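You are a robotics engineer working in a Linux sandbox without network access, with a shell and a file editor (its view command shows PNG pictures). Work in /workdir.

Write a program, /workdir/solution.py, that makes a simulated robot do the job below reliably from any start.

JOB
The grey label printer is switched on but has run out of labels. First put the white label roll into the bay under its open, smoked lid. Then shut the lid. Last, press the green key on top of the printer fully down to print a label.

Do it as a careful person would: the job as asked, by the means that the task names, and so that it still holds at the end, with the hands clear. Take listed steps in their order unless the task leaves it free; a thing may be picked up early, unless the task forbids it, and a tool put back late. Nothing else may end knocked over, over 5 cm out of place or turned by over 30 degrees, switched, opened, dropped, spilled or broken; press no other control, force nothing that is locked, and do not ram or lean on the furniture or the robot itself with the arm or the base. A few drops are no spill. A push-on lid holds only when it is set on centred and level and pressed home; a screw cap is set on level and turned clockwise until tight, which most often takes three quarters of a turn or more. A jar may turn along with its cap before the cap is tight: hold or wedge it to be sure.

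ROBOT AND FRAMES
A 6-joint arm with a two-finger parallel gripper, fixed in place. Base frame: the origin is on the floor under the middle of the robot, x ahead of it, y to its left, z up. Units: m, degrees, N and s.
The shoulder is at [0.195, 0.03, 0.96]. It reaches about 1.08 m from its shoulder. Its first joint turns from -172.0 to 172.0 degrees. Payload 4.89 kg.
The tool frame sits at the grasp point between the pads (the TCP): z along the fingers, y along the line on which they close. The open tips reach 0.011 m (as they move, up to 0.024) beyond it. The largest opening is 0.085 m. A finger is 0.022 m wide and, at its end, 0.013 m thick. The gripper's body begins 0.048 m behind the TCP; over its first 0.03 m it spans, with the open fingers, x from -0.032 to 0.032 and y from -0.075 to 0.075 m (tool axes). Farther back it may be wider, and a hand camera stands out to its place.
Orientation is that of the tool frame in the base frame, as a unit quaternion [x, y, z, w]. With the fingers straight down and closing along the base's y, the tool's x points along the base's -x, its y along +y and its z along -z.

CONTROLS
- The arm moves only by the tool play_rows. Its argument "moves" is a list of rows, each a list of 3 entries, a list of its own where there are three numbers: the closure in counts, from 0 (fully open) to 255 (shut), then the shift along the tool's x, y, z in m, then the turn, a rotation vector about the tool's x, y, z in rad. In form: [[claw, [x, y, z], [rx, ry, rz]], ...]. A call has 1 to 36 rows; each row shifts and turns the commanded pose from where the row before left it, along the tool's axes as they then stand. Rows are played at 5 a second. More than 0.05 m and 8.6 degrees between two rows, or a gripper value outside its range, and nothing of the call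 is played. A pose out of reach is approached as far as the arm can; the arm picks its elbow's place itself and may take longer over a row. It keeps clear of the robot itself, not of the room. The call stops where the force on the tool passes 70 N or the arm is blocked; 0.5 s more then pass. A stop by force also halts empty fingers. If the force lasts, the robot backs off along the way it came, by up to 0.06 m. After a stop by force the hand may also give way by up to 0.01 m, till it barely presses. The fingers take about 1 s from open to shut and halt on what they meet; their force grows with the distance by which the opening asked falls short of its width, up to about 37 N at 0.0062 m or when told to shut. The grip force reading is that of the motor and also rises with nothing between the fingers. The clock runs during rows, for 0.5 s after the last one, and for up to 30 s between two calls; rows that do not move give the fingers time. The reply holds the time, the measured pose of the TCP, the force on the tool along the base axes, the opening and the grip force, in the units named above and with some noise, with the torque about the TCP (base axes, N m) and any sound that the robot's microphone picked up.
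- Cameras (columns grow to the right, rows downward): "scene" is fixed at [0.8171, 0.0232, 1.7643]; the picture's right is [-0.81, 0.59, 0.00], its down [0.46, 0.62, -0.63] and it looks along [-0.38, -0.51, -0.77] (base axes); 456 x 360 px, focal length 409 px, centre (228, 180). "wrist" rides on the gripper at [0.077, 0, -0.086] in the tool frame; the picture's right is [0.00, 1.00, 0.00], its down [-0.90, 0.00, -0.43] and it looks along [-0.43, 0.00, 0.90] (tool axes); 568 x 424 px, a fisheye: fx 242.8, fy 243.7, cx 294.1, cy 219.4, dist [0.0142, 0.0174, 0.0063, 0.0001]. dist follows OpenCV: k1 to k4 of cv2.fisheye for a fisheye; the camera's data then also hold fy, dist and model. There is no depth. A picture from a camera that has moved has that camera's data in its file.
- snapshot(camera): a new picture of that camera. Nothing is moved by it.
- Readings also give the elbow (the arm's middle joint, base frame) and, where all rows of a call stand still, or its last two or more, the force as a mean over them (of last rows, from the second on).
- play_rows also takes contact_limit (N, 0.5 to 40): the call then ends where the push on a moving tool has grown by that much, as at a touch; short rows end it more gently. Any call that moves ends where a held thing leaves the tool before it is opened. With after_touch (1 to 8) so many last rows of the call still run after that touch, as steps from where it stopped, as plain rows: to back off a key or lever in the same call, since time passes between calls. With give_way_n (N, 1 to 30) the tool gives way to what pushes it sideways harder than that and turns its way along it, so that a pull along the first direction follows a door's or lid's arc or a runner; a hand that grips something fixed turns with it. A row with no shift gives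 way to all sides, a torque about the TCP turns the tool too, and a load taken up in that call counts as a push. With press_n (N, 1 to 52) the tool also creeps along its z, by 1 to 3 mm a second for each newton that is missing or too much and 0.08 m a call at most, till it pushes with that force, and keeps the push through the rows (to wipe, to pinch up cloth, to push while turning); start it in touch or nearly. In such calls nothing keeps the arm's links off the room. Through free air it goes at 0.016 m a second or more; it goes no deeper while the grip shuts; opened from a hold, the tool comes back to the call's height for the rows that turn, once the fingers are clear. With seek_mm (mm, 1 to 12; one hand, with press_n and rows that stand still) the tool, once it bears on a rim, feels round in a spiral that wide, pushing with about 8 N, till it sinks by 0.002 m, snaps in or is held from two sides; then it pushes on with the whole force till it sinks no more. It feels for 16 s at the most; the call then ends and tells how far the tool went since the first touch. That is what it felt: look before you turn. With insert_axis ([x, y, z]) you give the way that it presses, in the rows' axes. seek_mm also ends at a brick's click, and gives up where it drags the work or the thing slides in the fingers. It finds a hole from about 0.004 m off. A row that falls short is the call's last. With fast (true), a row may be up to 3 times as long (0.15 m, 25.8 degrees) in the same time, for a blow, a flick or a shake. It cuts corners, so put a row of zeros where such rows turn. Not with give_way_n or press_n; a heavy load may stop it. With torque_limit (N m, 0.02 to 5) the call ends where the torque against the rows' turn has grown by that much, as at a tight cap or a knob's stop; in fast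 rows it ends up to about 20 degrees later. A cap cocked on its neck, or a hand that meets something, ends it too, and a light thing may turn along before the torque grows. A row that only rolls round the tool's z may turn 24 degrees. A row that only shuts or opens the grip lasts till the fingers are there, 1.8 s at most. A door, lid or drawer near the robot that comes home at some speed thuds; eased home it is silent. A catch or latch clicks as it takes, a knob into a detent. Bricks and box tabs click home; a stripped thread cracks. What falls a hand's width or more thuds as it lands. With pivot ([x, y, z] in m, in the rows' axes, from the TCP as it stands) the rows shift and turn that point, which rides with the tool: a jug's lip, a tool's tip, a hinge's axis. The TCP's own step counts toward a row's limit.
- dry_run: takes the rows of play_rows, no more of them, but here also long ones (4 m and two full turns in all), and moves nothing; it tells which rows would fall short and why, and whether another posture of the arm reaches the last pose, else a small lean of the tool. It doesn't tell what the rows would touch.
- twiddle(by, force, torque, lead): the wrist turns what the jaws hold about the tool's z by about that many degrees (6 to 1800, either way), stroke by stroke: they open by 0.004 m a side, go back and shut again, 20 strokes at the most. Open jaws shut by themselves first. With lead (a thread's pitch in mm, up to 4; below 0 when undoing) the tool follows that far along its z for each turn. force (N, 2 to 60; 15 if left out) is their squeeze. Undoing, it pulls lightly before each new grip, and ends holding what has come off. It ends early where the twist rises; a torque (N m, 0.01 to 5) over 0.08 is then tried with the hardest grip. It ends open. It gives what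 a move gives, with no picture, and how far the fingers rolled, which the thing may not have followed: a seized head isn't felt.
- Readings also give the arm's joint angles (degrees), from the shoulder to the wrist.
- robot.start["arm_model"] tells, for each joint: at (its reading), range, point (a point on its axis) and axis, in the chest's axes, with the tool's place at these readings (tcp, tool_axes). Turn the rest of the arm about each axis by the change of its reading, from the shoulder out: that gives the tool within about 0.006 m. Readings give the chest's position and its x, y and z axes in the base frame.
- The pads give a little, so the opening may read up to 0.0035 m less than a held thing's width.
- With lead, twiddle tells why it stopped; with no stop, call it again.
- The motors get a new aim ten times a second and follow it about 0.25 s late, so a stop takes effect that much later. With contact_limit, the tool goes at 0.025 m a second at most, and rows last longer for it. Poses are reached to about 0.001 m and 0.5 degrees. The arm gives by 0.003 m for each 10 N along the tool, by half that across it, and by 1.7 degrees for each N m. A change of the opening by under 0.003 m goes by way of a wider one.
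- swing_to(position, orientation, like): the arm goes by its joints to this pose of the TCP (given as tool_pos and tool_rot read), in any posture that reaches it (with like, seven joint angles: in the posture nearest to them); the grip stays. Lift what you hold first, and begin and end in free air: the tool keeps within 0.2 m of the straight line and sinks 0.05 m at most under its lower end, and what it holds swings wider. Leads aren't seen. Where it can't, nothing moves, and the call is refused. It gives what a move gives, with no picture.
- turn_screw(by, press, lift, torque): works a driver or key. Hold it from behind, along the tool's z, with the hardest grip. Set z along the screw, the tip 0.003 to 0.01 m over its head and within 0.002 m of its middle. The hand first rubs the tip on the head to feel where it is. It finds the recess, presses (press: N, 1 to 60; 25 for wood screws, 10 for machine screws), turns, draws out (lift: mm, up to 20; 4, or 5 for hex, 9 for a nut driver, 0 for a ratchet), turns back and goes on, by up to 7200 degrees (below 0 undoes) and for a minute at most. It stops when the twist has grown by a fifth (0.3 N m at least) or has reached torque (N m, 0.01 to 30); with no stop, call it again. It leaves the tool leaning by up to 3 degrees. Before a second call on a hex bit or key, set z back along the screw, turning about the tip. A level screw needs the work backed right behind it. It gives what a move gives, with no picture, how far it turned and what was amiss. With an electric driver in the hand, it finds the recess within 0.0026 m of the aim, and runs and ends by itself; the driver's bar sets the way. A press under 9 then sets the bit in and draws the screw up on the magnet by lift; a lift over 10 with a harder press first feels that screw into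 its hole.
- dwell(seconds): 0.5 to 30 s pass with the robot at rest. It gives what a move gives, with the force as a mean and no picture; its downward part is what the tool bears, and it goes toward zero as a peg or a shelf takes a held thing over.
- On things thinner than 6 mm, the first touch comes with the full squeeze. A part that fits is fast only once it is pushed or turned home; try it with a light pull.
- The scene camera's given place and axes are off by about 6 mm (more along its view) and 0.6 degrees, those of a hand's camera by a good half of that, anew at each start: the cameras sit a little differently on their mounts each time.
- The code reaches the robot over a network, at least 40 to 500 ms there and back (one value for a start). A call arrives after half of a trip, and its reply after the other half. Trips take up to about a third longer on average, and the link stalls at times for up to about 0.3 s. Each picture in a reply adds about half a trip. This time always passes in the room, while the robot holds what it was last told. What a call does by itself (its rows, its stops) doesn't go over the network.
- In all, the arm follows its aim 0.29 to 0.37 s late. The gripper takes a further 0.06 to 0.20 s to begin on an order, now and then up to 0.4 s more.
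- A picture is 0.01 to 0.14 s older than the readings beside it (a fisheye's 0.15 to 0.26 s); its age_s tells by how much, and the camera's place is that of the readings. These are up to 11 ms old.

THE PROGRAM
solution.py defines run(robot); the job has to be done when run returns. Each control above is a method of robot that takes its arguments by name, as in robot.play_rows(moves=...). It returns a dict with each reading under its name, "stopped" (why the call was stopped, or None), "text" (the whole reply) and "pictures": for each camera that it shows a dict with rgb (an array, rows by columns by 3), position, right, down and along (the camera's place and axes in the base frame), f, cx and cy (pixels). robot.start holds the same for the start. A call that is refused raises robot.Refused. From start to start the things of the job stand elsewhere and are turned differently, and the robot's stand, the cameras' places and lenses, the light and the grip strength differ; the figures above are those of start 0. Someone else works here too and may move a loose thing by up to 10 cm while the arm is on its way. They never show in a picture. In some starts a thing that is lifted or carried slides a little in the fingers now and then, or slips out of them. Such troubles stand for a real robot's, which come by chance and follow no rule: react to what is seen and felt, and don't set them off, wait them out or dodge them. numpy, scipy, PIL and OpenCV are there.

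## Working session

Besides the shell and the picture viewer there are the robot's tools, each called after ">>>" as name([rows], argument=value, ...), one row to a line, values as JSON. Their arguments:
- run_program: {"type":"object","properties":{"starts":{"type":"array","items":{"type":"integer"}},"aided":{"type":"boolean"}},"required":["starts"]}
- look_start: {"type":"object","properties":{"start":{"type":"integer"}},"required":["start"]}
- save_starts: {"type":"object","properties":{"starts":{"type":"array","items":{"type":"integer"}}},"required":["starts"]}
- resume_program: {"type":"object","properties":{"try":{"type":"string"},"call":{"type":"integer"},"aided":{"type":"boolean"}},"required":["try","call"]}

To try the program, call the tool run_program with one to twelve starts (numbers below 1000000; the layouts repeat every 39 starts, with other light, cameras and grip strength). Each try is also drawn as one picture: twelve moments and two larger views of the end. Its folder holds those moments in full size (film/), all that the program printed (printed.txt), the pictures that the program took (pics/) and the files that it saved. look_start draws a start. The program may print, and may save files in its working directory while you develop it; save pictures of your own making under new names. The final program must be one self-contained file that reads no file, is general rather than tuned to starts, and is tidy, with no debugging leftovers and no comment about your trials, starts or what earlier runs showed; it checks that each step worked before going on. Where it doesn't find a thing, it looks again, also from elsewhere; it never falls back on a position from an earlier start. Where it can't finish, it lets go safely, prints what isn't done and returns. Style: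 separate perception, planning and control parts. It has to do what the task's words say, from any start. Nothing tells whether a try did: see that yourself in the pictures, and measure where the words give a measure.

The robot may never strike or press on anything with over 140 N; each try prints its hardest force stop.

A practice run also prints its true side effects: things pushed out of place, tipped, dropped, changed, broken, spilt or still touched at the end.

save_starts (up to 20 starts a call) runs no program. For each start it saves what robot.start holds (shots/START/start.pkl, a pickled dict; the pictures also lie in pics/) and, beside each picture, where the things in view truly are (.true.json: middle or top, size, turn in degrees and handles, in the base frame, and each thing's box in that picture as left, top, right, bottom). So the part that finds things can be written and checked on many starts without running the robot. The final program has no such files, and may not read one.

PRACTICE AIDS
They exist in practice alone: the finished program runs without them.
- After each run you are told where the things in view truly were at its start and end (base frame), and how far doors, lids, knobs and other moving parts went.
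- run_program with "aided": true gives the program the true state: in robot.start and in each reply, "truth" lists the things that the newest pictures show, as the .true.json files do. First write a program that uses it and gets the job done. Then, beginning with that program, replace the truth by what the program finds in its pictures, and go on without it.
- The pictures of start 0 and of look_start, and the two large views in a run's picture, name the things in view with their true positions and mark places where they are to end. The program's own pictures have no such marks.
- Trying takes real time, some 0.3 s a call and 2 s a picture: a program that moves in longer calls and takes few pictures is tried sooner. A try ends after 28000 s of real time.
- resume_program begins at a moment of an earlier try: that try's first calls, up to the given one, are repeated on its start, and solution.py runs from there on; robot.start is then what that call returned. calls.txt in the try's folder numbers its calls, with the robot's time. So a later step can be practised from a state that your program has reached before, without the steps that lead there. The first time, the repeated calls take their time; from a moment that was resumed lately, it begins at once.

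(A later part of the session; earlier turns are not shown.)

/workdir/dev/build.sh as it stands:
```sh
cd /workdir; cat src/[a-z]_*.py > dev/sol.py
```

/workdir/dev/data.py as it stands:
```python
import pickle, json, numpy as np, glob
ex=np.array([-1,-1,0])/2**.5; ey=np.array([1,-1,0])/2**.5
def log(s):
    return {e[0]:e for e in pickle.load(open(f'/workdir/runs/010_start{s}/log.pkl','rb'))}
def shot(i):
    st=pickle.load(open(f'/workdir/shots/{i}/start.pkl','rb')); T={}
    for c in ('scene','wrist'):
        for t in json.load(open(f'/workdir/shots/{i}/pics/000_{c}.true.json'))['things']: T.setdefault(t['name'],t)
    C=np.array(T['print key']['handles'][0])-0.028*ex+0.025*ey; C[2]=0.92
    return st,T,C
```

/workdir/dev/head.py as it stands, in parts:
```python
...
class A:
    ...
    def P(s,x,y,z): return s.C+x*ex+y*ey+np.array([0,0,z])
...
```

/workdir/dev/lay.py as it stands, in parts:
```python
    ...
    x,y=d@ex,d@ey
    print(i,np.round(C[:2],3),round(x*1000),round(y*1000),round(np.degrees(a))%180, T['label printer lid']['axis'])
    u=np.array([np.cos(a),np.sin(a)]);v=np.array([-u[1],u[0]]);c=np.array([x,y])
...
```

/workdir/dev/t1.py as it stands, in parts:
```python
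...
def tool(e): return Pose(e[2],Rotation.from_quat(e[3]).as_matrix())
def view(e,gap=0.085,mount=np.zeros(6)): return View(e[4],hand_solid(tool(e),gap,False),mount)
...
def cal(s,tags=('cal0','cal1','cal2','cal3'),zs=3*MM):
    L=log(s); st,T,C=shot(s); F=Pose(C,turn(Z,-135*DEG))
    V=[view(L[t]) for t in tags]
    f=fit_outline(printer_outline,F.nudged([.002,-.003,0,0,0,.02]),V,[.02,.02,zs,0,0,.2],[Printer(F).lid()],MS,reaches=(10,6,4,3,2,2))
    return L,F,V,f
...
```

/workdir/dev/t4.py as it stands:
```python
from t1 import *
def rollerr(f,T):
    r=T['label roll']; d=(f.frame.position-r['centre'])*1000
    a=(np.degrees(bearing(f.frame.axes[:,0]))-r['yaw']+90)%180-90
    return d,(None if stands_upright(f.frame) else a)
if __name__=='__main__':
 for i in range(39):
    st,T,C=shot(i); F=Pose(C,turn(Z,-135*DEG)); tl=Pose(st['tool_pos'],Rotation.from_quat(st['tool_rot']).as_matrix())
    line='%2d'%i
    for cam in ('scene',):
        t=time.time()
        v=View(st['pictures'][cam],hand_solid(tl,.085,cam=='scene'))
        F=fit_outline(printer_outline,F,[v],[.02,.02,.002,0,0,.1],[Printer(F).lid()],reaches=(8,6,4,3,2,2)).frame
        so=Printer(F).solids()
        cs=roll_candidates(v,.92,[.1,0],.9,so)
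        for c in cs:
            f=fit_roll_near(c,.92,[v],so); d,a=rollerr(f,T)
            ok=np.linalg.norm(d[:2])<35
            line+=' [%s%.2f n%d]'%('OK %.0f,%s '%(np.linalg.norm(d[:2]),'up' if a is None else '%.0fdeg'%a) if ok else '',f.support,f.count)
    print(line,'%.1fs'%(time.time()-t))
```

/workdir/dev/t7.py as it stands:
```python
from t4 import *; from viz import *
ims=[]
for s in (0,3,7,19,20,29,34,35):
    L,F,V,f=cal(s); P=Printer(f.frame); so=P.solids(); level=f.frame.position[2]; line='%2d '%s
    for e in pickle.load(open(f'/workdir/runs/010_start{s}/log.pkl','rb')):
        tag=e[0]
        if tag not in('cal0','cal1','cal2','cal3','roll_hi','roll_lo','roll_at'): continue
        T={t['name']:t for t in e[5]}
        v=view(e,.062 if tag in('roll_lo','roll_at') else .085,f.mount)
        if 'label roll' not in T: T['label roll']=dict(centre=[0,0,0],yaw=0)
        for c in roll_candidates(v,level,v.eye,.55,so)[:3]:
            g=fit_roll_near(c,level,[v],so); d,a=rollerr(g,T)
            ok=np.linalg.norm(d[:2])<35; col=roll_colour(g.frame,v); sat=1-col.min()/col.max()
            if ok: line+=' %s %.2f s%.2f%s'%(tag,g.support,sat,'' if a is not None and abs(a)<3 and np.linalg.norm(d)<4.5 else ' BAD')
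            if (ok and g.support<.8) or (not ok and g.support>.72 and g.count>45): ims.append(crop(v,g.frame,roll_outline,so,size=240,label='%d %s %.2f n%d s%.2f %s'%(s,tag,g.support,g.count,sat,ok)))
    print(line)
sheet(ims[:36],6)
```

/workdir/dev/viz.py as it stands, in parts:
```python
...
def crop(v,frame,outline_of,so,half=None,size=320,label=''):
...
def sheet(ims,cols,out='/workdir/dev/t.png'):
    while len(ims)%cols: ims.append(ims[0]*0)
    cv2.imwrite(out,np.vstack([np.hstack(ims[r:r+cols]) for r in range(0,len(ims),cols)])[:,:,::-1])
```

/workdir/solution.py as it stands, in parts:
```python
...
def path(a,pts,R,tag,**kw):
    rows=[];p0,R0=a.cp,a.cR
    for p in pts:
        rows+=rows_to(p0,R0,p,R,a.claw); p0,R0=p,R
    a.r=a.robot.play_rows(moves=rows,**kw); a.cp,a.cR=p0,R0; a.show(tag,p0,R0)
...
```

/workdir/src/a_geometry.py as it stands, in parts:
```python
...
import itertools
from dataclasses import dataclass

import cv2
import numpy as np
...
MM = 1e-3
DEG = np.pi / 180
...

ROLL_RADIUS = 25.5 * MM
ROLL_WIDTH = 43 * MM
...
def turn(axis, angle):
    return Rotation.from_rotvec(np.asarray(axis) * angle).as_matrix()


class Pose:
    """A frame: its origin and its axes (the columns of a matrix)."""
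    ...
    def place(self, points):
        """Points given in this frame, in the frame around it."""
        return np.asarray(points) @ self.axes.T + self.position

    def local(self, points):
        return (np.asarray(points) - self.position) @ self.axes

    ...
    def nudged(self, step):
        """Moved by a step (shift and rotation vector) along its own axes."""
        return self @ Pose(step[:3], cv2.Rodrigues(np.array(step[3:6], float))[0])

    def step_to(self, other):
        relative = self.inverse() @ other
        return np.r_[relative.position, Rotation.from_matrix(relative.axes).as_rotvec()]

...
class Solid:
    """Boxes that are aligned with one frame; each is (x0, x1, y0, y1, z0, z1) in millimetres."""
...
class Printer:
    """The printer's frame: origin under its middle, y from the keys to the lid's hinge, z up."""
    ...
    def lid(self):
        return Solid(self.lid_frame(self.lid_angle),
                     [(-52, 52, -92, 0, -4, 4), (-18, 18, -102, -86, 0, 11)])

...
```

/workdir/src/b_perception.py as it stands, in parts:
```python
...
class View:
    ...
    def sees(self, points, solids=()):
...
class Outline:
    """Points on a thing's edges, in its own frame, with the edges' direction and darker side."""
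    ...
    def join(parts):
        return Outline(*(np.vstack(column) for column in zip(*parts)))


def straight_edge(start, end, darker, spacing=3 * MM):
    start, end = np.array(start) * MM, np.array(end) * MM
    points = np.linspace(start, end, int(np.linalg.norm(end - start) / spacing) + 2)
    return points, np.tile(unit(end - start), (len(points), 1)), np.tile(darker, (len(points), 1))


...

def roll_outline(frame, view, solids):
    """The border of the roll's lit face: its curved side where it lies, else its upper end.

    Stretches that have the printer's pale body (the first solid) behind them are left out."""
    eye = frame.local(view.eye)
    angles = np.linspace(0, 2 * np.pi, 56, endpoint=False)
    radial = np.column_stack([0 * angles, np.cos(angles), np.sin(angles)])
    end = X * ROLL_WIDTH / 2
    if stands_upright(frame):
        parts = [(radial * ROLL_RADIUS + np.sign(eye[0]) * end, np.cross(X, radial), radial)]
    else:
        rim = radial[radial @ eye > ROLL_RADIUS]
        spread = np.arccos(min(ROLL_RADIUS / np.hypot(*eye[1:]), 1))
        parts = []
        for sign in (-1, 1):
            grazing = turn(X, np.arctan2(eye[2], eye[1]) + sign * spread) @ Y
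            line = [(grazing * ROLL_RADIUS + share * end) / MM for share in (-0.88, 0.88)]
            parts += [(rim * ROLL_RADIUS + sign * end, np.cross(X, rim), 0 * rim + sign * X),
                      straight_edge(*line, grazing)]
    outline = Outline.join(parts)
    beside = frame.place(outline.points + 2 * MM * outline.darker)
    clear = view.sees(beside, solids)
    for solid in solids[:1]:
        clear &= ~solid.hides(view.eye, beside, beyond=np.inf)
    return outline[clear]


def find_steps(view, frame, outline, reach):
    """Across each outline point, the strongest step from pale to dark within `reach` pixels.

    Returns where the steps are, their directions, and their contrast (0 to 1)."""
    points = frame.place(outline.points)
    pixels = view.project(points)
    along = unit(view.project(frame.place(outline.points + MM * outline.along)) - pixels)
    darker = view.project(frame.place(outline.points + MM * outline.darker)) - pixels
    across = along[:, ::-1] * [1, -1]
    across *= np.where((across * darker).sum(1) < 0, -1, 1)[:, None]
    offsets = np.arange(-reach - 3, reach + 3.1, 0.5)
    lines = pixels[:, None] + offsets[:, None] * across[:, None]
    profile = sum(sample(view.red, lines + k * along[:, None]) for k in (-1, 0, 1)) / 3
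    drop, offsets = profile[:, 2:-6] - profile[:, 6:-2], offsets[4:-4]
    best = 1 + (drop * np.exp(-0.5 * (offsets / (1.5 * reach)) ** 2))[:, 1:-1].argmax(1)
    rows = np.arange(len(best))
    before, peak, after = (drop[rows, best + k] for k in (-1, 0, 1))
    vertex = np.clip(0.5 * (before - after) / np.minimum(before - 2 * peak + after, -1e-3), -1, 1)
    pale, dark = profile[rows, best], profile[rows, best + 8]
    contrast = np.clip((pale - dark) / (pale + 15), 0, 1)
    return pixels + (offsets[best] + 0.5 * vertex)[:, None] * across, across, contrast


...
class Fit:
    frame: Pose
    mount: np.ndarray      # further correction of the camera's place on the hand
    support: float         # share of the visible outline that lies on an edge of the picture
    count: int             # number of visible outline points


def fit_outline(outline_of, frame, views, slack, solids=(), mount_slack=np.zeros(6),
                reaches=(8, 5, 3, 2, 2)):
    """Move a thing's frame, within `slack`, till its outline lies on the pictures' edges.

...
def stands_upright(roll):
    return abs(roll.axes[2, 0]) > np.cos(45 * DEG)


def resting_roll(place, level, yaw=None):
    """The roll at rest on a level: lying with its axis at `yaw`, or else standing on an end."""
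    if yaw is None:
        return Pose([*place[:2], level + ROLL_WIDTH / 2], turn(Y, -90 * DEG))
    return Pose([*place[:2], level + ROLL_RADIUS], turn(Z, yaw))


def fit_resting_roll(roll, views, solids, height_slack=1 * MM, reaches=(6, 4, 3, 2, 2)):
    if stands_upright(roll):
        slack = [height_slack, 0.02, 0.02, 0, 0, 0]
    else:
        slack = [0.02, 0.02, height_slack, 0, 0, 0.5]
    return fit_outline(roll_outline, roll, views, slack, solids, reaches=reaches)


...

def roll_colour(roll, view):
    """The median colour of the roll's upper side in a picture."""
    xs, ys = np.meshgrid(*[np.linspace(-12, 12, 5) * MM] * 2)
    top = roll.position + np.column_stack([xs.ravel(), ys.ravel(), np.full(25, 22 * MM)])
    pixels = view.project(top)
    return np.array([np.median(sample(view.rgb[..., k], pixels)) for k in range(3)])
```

View /workdir/dev/t.png

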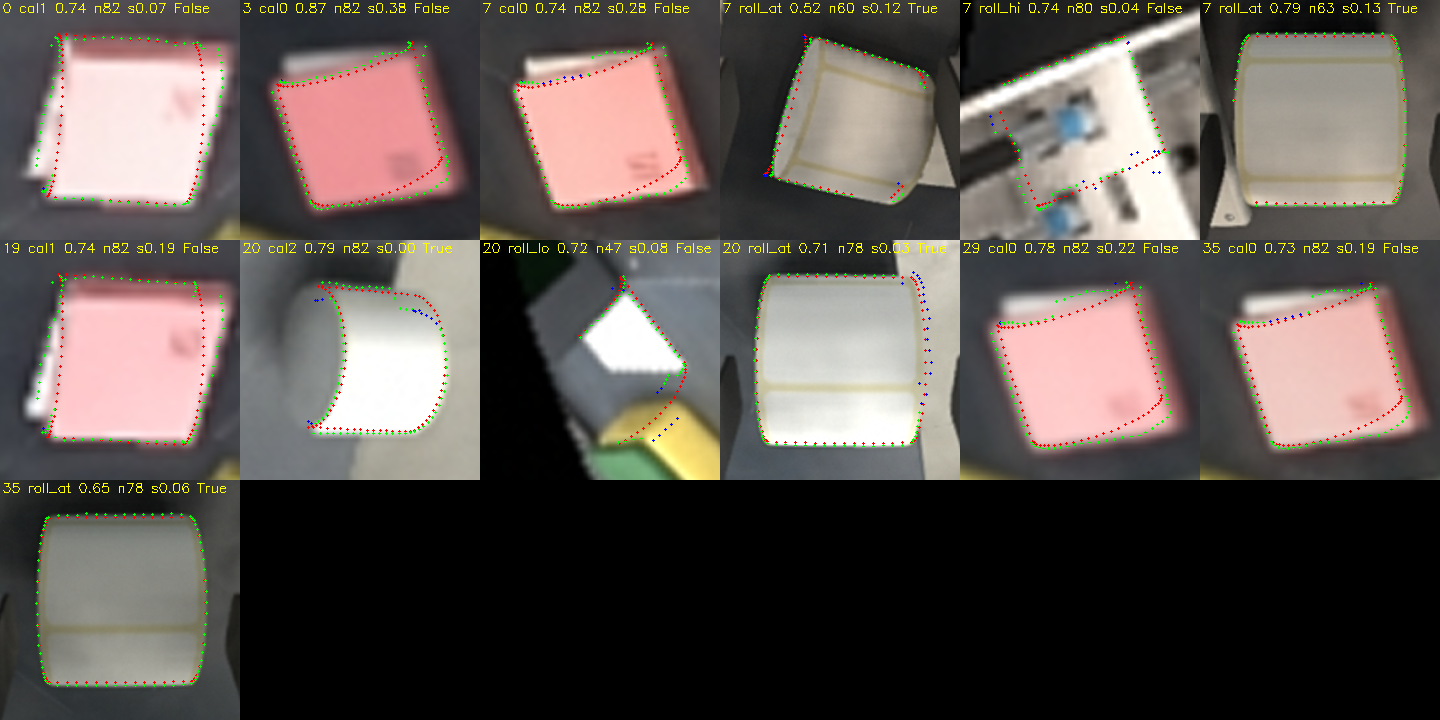

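```bash
cd /workdir; python - <<'E'
s=open('src/b_perception.py').read()
a=s.index('def roll_outline'); b=s.index('def find_steps')
s=s[:a]+'''def roll_outline(frame, view, solids, with_ends=False):
    """The border of the roll's curved side, with or without the end that shows; or of its upper
    end, where it stands upright."""
    eye = frame.local(view.eye)
    angles = np.linspace(0, 2 * np.pi, 56, endpoint=False)
    radial = np.column_stack([0 * angles, np.cos(angles), np.sin(angles)])
    side_shows = radial @ eye > ROLL_RADIUS
    end = X * ROLL_WIDTH / 2
    if stands_upright(frame) and not with_ends:
        parts = [(radial * ROLL_RADIUS + np.sign(eye[0]) * end, np.cross(X, radial), radial)]
    else:
        parts = []
        for sign in (-1, 1):
            end_counts = with_ends and sign * eye[0] > end[0]
            rim = radial[side_shows != end_counts]
            parts.append((rim * ROLL_RADIUS + sign * end, np.cross(X, rim),
                          rim if end_counts else 0 * rim + sign * X))
            if side_shows.any():
                spread = np.arccos(ROLL_RADIUS / np.hypot(*eye[1:]))
                grazing = turn(X, np.arctan2(eye[2], eye[1]) + sign * spread) @ Y
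                line = [(grazing * ROLL_RADIUS + share * end) / MM for share in (-0.88, 0.88)]
                parts.append(straight_edge(*line, grazing))
    outline = Outline.join(parts)
    return outline[view.sees(frame.place(outline.points + 2 * MM * outline.darker), solids)]


'''+s[b:]
a=s.index('def fit_resting_roll'); b=s.index('def roll_colour')
s=s[:a]+'''def fit_roll(roll, view, solids, slack):
    pixel = np.linalg.norm(roll.position - view.eye) / view.picture['f']
    reaches = np.maximum(np.array([10, 7, 4, 2, 1]) * MM / pixel, 2.5)
    return max((fit_outline(partial(roll_outline, with_ends=with_ends), roll, [view], slack,
                            solids, reaches=reaches) for with_ends in (False, True)),
               key=lambda fit: fit.merit)


def fit_resting_roll(roll, view, solids, height_slack=1 * MM):
    if stands_upright(roll):
        return fit_roll(roll, view, solids, [height_slack, 0.02, 0.02, 0, 0, 0])
    return fit_roll(roll, view, solids, [0.02, 0.02, height_slack, 0, 0, 0.5])


def fit_roll_near(place, level, view, solids):
    """The best fit of the roll around a place, however it rests there."""
    return max((fit_resting_roll(resting_roll(place, level, yaw), view, solids)
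                for yaw in (None, *np.arange(0, 180, 30) * DEG)), key=lambda fit: fit.merit)


'''+s[b:]
s=s.replace('''    count: int             # number of visible outline points
''','''    count: int             # number of visible outline points

    @property
    def merit(self):
        return self.support * min(self.count / 50, 1)
''')
open('src/b_perception.py','w').write(s)
s=open('src/a_geometry.py').read()
s=s.replace('from dataclasses import dataclass\n','from dataclasses import dataclass\nfrom functools import partial\n')
open('src/a_geometry.py','w').write(s)
E
sh dev/build.sh; cd dev
cat > t8.py <<'E'
from t4 import *; from viz import *
ims=[]
for s in (3,7,20,34,35):
    L,F,V,f=cal(s); P=Printer(f.frame); so=P.solids(); level=f.frame.position[2]
    for tag,gap in (('roll_at',.062),('held',.043),('over_bay',.043),('loaded',.085),('behind',0),('cal3',.085),('cal0',.085)):
        e=L[tag]; v=view(e,gap,f.mount); T={t['name']:t for t in e[5]}; tl=tool(e)
        if tag in('held','over_bay','roll_at'):
            r0=tl@Pose([0,0,.031],np.column_stack([Y,X,-Z])); g=fit_roll(r0,v,[],[.003,.01,.01,0,.05,.05])
            print(s,tag,'%.2f n%d'%(g.support,g.count),'in tool',tl.local(g.frame.position)*1e3,'truth',tl.local(T['label roll']['centre'])*1e3,r0.step_to(g.frame)[4:]/DEG)
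        else:
            g=fit_roll_near(P.frame.place(P.BAY),level+.012,v,[P.lid()])
            print(s,tag,'%.2f n%d'%(g.support,g.count),P.frame.local(g.frame.position)*1e3,'truth',P.frame.local(T['label roll']['centre'])*1e3 if 'label roll' in T else None,stands_upright(g.frame),roll_colour(g.frame,v))
        if tag!='cal0': ims.append(crop(v,g.frame,roll_outline,[],size=260,label='%d %s %.2f'%(s,tag,g.support)))
    for tag,gap in (('over_bay',.043),('loaded',.085),('behind',0),('shut',0)):
        e=L[tag]; v=view(e,gap,f.mount); Q=Printer(f.frame,0 if tag=='shut' else 95*DEG)
        extra=[Solid(tool(e),[(-26,26,-22,22,5,57)])] if tag=='over_bay' else []
        g=fit_outline(printer_outline,f.frame.nudged([.002,.002,0,0,0,.02]),[v],[.02,.02,0,0,0,.2],[Q.lid()]+extra)
        print('    printer',tag,'%.2f n%d'%(g.support,g.count),f.frame.step_to(g.frame)*[1e3,1e3,1e3,57,57,57])
sheet(ims,6)
E
python t8.py
```

```text
3 roll_at 1.00 n78 in tool [ 1.52 -0.93 29.77] truth [ 1.15 -0.84 31.3 ] [-0.07 -0.61]
3 held 0.76 n55 in tool [ 1.85 -0.01 30.42] truth [ 1.41  0.48 31.  ] [-0.1  -0.19]
3 over_bay 0.77 n56 in tool [ 1.4  -0.29 29.58] truth [ 1.35 -0.24 31.  ] [-0.59  0.15]
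3 loaded 0.85 n80 [ 0.76 42.16 36.86] truth [ 0.12 42.08 37.38] False [237.68 232.52 231.68]
3 behind 0.89 n82 [ 0.02 42.67 37.53] truth [ 0.12 42.08 37.38] False [224.67 219.2  218.33]
3 cal3 0.28 n80 [ 5.74 54.49 37.6 ] truth [-119.88  -99.52   25.38] False [117.5  116.11 112.78]
3 cal0 0.23 n82 [-2.56 49.07 37.5 ] truth [-119.88  -99.52   25.38] False [131.3  130.55 127.04]
    printer over_bay 0.97 n205 [ 0.15  0.02  0.    0.    0.   -0.02]
    printer loaded 1.00 n223 [ 0.07 -0.12  0.    0.    0.    0.  ]
    printer behind 0.97 n134 [-0.27  0.35  0.    0.    0.   -0.04]
    printer shut 1.00 n205 [ 0.07  0.11  0.    0.    0.   -0.05]
7 roll_at 0.79 n76 in tool [ 1.07 -1.39 28.06] truth [ 0.34 -1.72 27.7 ] [-0.07  0.05]
7 held 0.71 n56 in tool [ 1.88 -0.5  26.29] truth [ 0.01 -0.6  27.9 ] [ 0.71 -1.18]
7 over_bay 0.95 n56 in tool [ 1.76 -0.14 28.07] truth [-0.09 -0.02 28.4 ] [ 0.53 -1.08]
7 loaded 0.85 n80 [-1.27 59.87 37.49] truth [-0.89 62.29 39.51] False [252.72 241.45 223.69]
7 behind 0.87 n82 [-1.75 57.28 36.65] truth [-0.89 62.29 39.51] False [254.41 252.52 236.22]
7 cal3 0.25 n80 [ 3.57 48.01 37.53] truth [ -16.43 -149.85   26.51] False [146.52 138.55 122.66]
7 cal0 0.39 n82 [ 1.33 45.57 37.52] truth [ -16.43 -149.85   26.51] False [164.76 156.94 141.31]
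    printer over_bay 1.00 n207 [ 0.06  0.03  0.    0.    0.   -0.06]
    printer loaded 1.00 n223 [ 0.17 -0.09  0.    0.    0.   -0.01]
    printer behind 1.00 n134 [-0.38  0.04  0.    0.    0.   -0.01]
    printer shut 1.00 n205 [-0.17 -0.01  0.    0.    0.    0.02]
20 roll_at 0.67 n78 in tool [ 1.51 -1.01 28.15] truth [-1.83 -1.89 31.99] [-0.52 -0.2 ]
20 held 0.70 n56 in tool [ 2.14  1.09 27.74] truth [-1.01  0.11 31.7 ] [-0.76  0.91]
20 over_bay 0.55 n65 in tool [ 1.14 -2.19 28.42] truth [-0.93 -0.32 31.6 ] [ 2.65 -2.16]
20 loaded 0.91 n80 [ 0.1  45.07 37.6 ] truth [-0.94 45.48 37.41] False [254.97 254.84 254.73]
20 behind 0.94 n80 [ 0.31 46.88 37.57] truth [-0.94 45.48 37.41] False [254.61 254.73 254.85]
20 cal3 0.39 n80 [ 6.71 55.63 37.64] truth [-250.74 -169.86   25.41] False [203.9  205.9  195.98]
20 cal0 0.40 n82 [ 2.75 72.51 37.49] truth [-250.74 -169.86   25.41] False [206.37 208.07 199.48]
    printer over_bay 1.00 n207 [ 0.2   0.05  0.    0.    0.   -0.09]
    printer loaded 1.00 n223 [-0.07  0.11  0.    0.    0.   -0.07]
    printer behind 0.96 n134 [ 0.28  0.07  0.    0.    0.   -0.02]
    printer shut 1.00 n205 [ 0.17  0.05  0.    0.    0.   -0.08]
34 roll_at 0.87 n78 in tool [ 0.66 -0.32 30.66] truth [-0.7  -0.77 32.2 ] [0.01 0.64]
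34 held 0.75 n56 in tool [ 0.89  0.53 29.89] truth [-0.18  0.08 31.5 ] [-0.01 -0.04]
34 over_bay 0.93 n56 in tool [ 1.06 -0.19 33.53] truth [-0.65 -0.41 35.2 ] [ 0.32 -0.22]
34 loaded 0.99 n80 [-0.02 44.65 37.5 ] truth [ 0.33 46.08 36.89] False [252.55 254.76 245.8 ]
34 behind 0.88 n82 [ 0.54 44.64 37.55] truth [ 0.33 46.08 36.89] False [254.5  254.58 251.26]
34 cal3 0.28 n80 [ 5.07 48.06 37.47] truth [-111.96  -73.6    24.89] False [156.04 158.45 145.39]
34 cal0 0.34 n82 [ 1.49 51.02 37.52] truth [-111.96  -73.6    24.89] False [177.12 179.39 165.37]
    printer over_bay 0.97 n207 [-0.28  0.25  0.    0.    0.   -0.03]
    printer loaded 1.00 n223 [-0.39  0.39  0.    0.    0.   -0.03]
    printer behind 0.99 n131 [ 0.17  0.33  0.    0.    0.   -0.05]
    printer shut 1.00 n205 [-0.1   0.17  0.    0.    0.   -0.02]
35 roll_at 0.78 n76 in tool [-0.61 -1.52 28.56] truth [-1.28 -0.44 30.9 ] [0.1 0.3]
35 held 0.75 n55 in tool [ 0.78 -0.39 26.19] truth [-0.93  0.02 30.3 ] [-0.3   0.13]
35 over_bay 0.85 n53 in tool [-1.   -0.95 27.38] truth [-1.28  0.15 31.01] [ 0.43 -0.84]
35 loaded 0.97 n80 [ 0.74 45.42 37.58] truth [ 0.45 44.43 36.21] False [250.89 250.97 241.9 ]
35 behind 0.95 n84 [ 0.15 45.94 36.76] truth [ 0.45 44.43 36.21] False [251.02 249.02 236.1 ]
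35 cal3 0.27 n78 [ 7.04 55.89 37.71] truth [-218.89 -137.84   24.21] False [149.34 147.66 135.37]
35 cal0 0.39 n82 [ 1.92 51.3  37.49] truth [-218.89 -137.84   24.21] False [177.92 176.2  161.2 ]
    printer over_bay 1.00 n207 [ 0.02 -0.03  0.    0.    0.    0.02]
    printer loaded 1.00 n223 [ 0.02  0.21  0.    0.    0.   -0.  ]
    printer behind 1.00 n136 [-0.13  0.27  0.    0.    0.   -0.07]
    printer shut 1.00 n205 [0.05 0.27 0.   0.   0.   0.01]
```

View /workdir/dev/t.png

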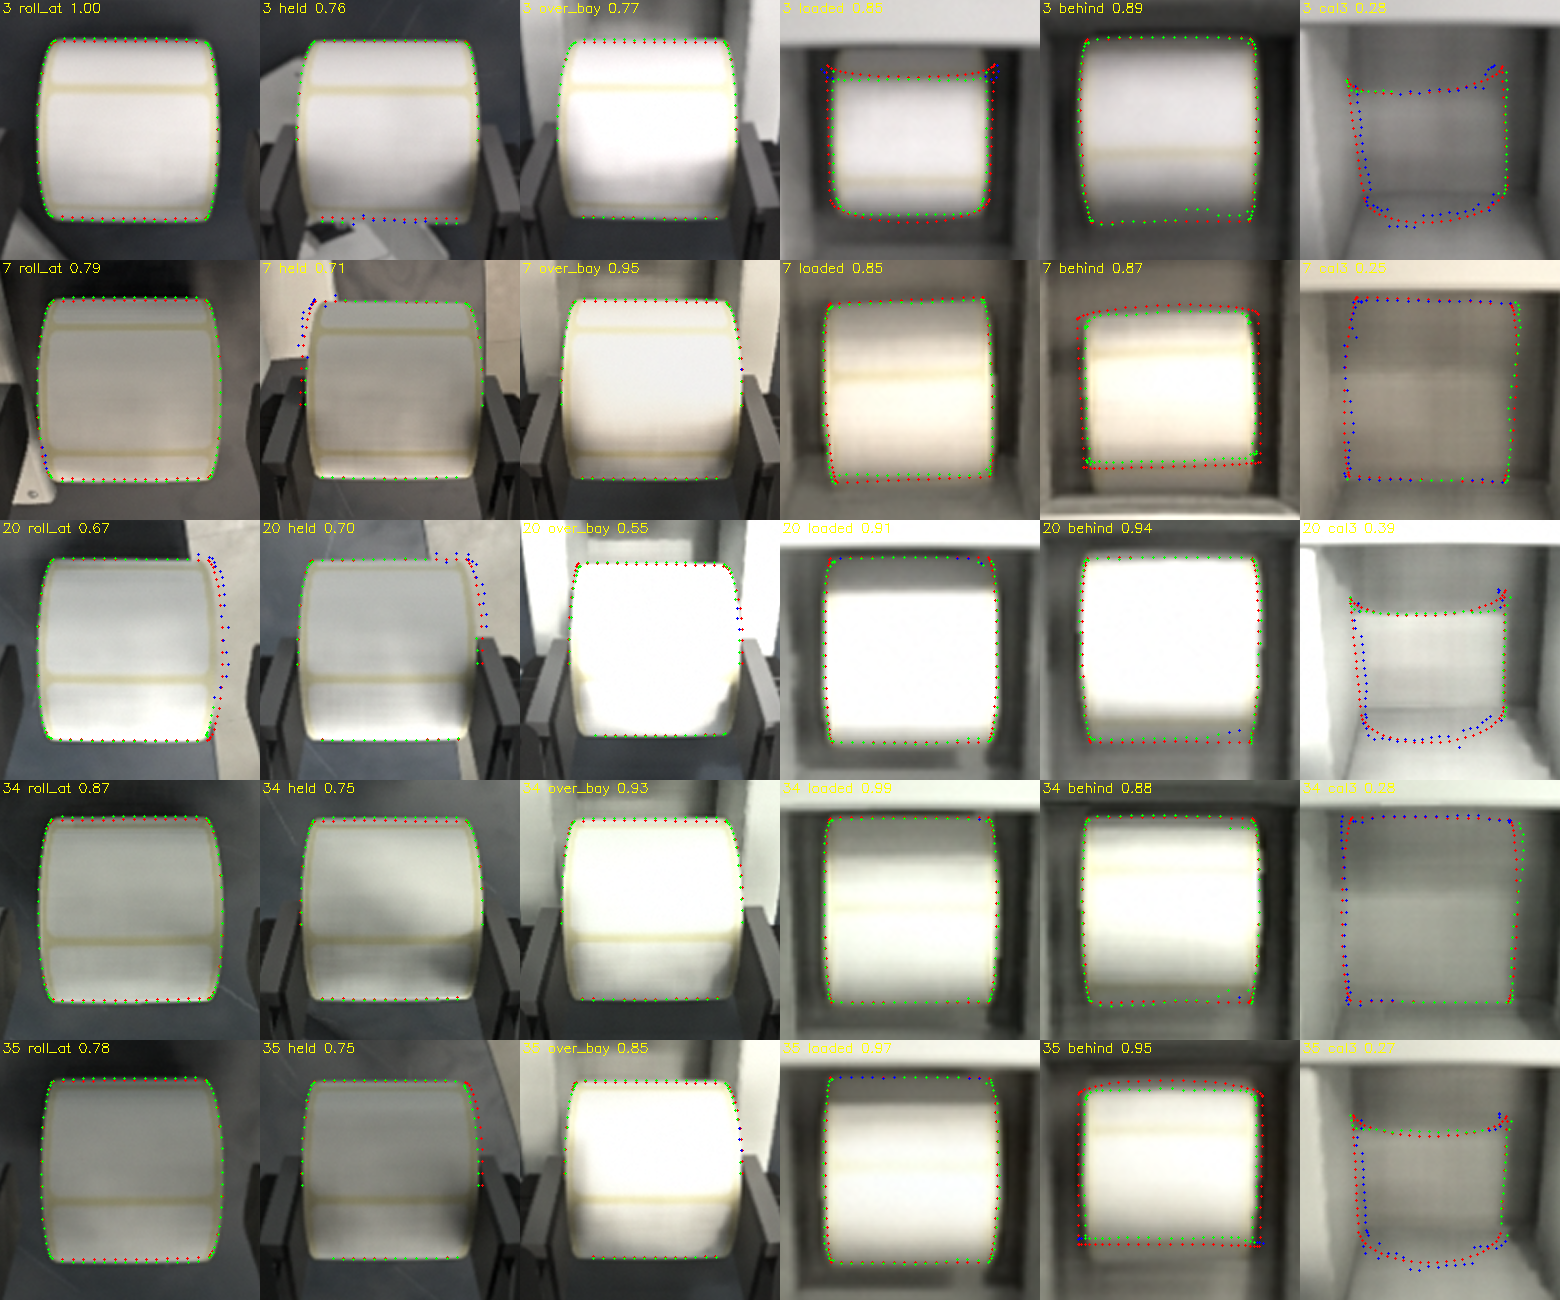

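```bash
cd /workdir; python - <<'E'
import sys; sys.path.insert(0,'dev')
from data import *
print(set(shot(i)[1]['label printer lid']['now'] for i in range(39)))
s=open('src/a_geometry.py').read()
s=s.replace('ROLL_RADIUS = 25.5 * MM','ROLL_RADIUS = 26 * MM')
s=s.replace("    return Rotation.from_rotvec(np.asarray(axis) * angle).as_matrix()","    return cv2.Rodrigues(np.asarray(axis, float) * angle)[0]")
s=s.replace("cv2.Rodrigues(np.array(step[3:6], float))[0]","turn(step[3:6], 1)")
open('src/a_geometry.py','w').write(s)
E
sh dev/build.sh; cd dev; python t8.py | grep -v printer | grep -v cal; python t7.py
```

```text
{95.0}
3 roll_at 1.00 n78 in tool [ 1.11 -0.95 30.43] truth [ 1.15 -0.84 31.3 ] [ 0.01 -0.59]
3 held 0.86 n56 in tool [ 1.3  -0.03 30.4 ] truth [ 1.41  0.48 31.  ] [-0.16 -0.32]
3 over_bay 1.00 n56 in tool [ 1.03 -0.38 30.58] truth [ 1.35 -0.24 31.  ] [-0.46 -0.12]
3 loaded 0.88 n80 [ 0.78 41.88 37.17] truth [ 0.12 42.08 37.38] False [237.33 232.12 231.33]
3 behind 0.88 n82 [-0.01 43.04 37.97] truth [ 0.12 42.08 37.38] False [225.19 219.28 218.7 ]
7 roll_at 0.96 n76 in tool [ 0.62 -1.36 28.86] truth [ 0.34 -1.72 27.7 ] [-0.05  0.2 ]
7 held 0.80 n56 in tool [ 0.37 -0.03 28.49] truth [ 0.01 -0.6  27.9 ] [ 0.82 -1.17]
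7 over_bay 0.98 n56 in tool [ 1.06 -0.13 29.32] truth [-0.09 -0.02 28.4 ] [ 0.19 -0.77]
7 loaded 0.80 n82 [-1.03 60.87 37.98] truth [-0.89 62.29 39.51] False [250.63 237.71 218.9 ]
7 behind 0.87 n82 [-1.7  57.35 37.  ] truth [-0.89 62.29 39.51] False [254.46 252.43 235.9 ]
20 roll_at 0.76 n78 in tool [-0.21 -1.62 30.79] truth [-1.83 -1.89 31.99] [-0.22 -0.42]
20 held 0.70 n56 in tool [ 0.51  0.62 30.14] truth [-1.01  0.11 31.7 ] [-0.8   0.79]
20 over_bay 0.49 n65 in tool [ 0.45 -2.39 30.34] truth [-0.93 -0.32 31.6 ] [ 1.95 -3.03]
20 loaded 0.91 n80 [ 0.12 44.67 38.01] truth [-0.94 45.48 37.41] False [254.94 254.81 254.79]
20 behind 0.86 n84 [ 0.25 44.97 37.19] truth [-0.94 45.48 37.41] False [254.88 254.88 254.89]
34 roll_at 0.97 n78 in tool [ 0.27 -0.32 31.42] truth [-0.7  -0.77 32.2 ] [-0.06  0.54]
34 held 1.00 n56 in tool [ 0.48  0.5  30.83] truth [-0.18  0.08 31.5 ] [ 0.12 -0.08]
34 over_bay 1.00 n56 in tool [ 0.54 -0.04 34.71] truth [-0.65 -0.41 35.2 ] [0.02 0.27]
34 loaded 0.96 n80 [-0.02 44.29 37.89] truth [ 0.33 46.08 36.89] False [252.74 254.55 245.81]
34 behind 0.88 n82 [ 0.56 44.94 37.99] truth [ 0.33 46.08 36.89] False [254.49 254.46 250.47]
35 roll_at 1.00 n76 in tool [-1.13 -1.52 29.21] truth [-1.28 -0.44 30.9 ] [0.16 0.28]
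35 held 1.00 n53 in tool [-0.83 -0.83 28.53] truth [-0.93  0.02 30.3 ] [-0.31  0.03]
35 over_bay 0.94 n53 in tool [-1.9  -0.79 28.87] truth [-1.28  0.15 31.01] [-0.03 -0.07]
35 loaded 0.94 n80 [ 0.76 44.92 38.01] truth [ 0.45 44.43 36.21] False [250.25 250.38 242.02]
35 behind 0.92 n84 [ 0.15 46.04 37.08] truth [ 0.45 44.43 36.21] False [251.13 249.13 235.89]Traceback (most recent call last):
  File "/workdir/dev/t7.py", line 12, in <module>
    g=fit_roll_near(c,level,[v],so); d,a=rollerr(g,T)
  File "/workdir/dev/sol.py", line 462, in fit_roll_near
    return max((fit_resting_roll(resting_roll(place, level, yaw), view, solids)
                for yaw in (None, *np.arange(0, 180, 30) * DEG)), key=lambda fit: fit.merit)
  File "/workdir/dev/sol.py", line 462, in <genexpr>
    return max((fit_resting_roll(resting_roll(place, level, yaw), view, solids)
                ~~~~~~~~~~~~~~~~^^^^^^^^^^^^^^^^^^^^^^^^^^^^^^^^^^^^^^^^^^^^^^^
  File "/workdir/dev/sol.py", line 456, in fit_resting_roll
    return fit_roll(roll, view, solids, [height_slack, 0.02, 0.02, 0, 0, 0])
  File "/workdir/dev/sol.py", line 447, in fit_roll
    pixel = np.linalg.norm(roll.position - view.eye) / view.picture['f']
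                                           ^^^^^^^^
AttributeError: 'list' object has no attribute 'eye'
```

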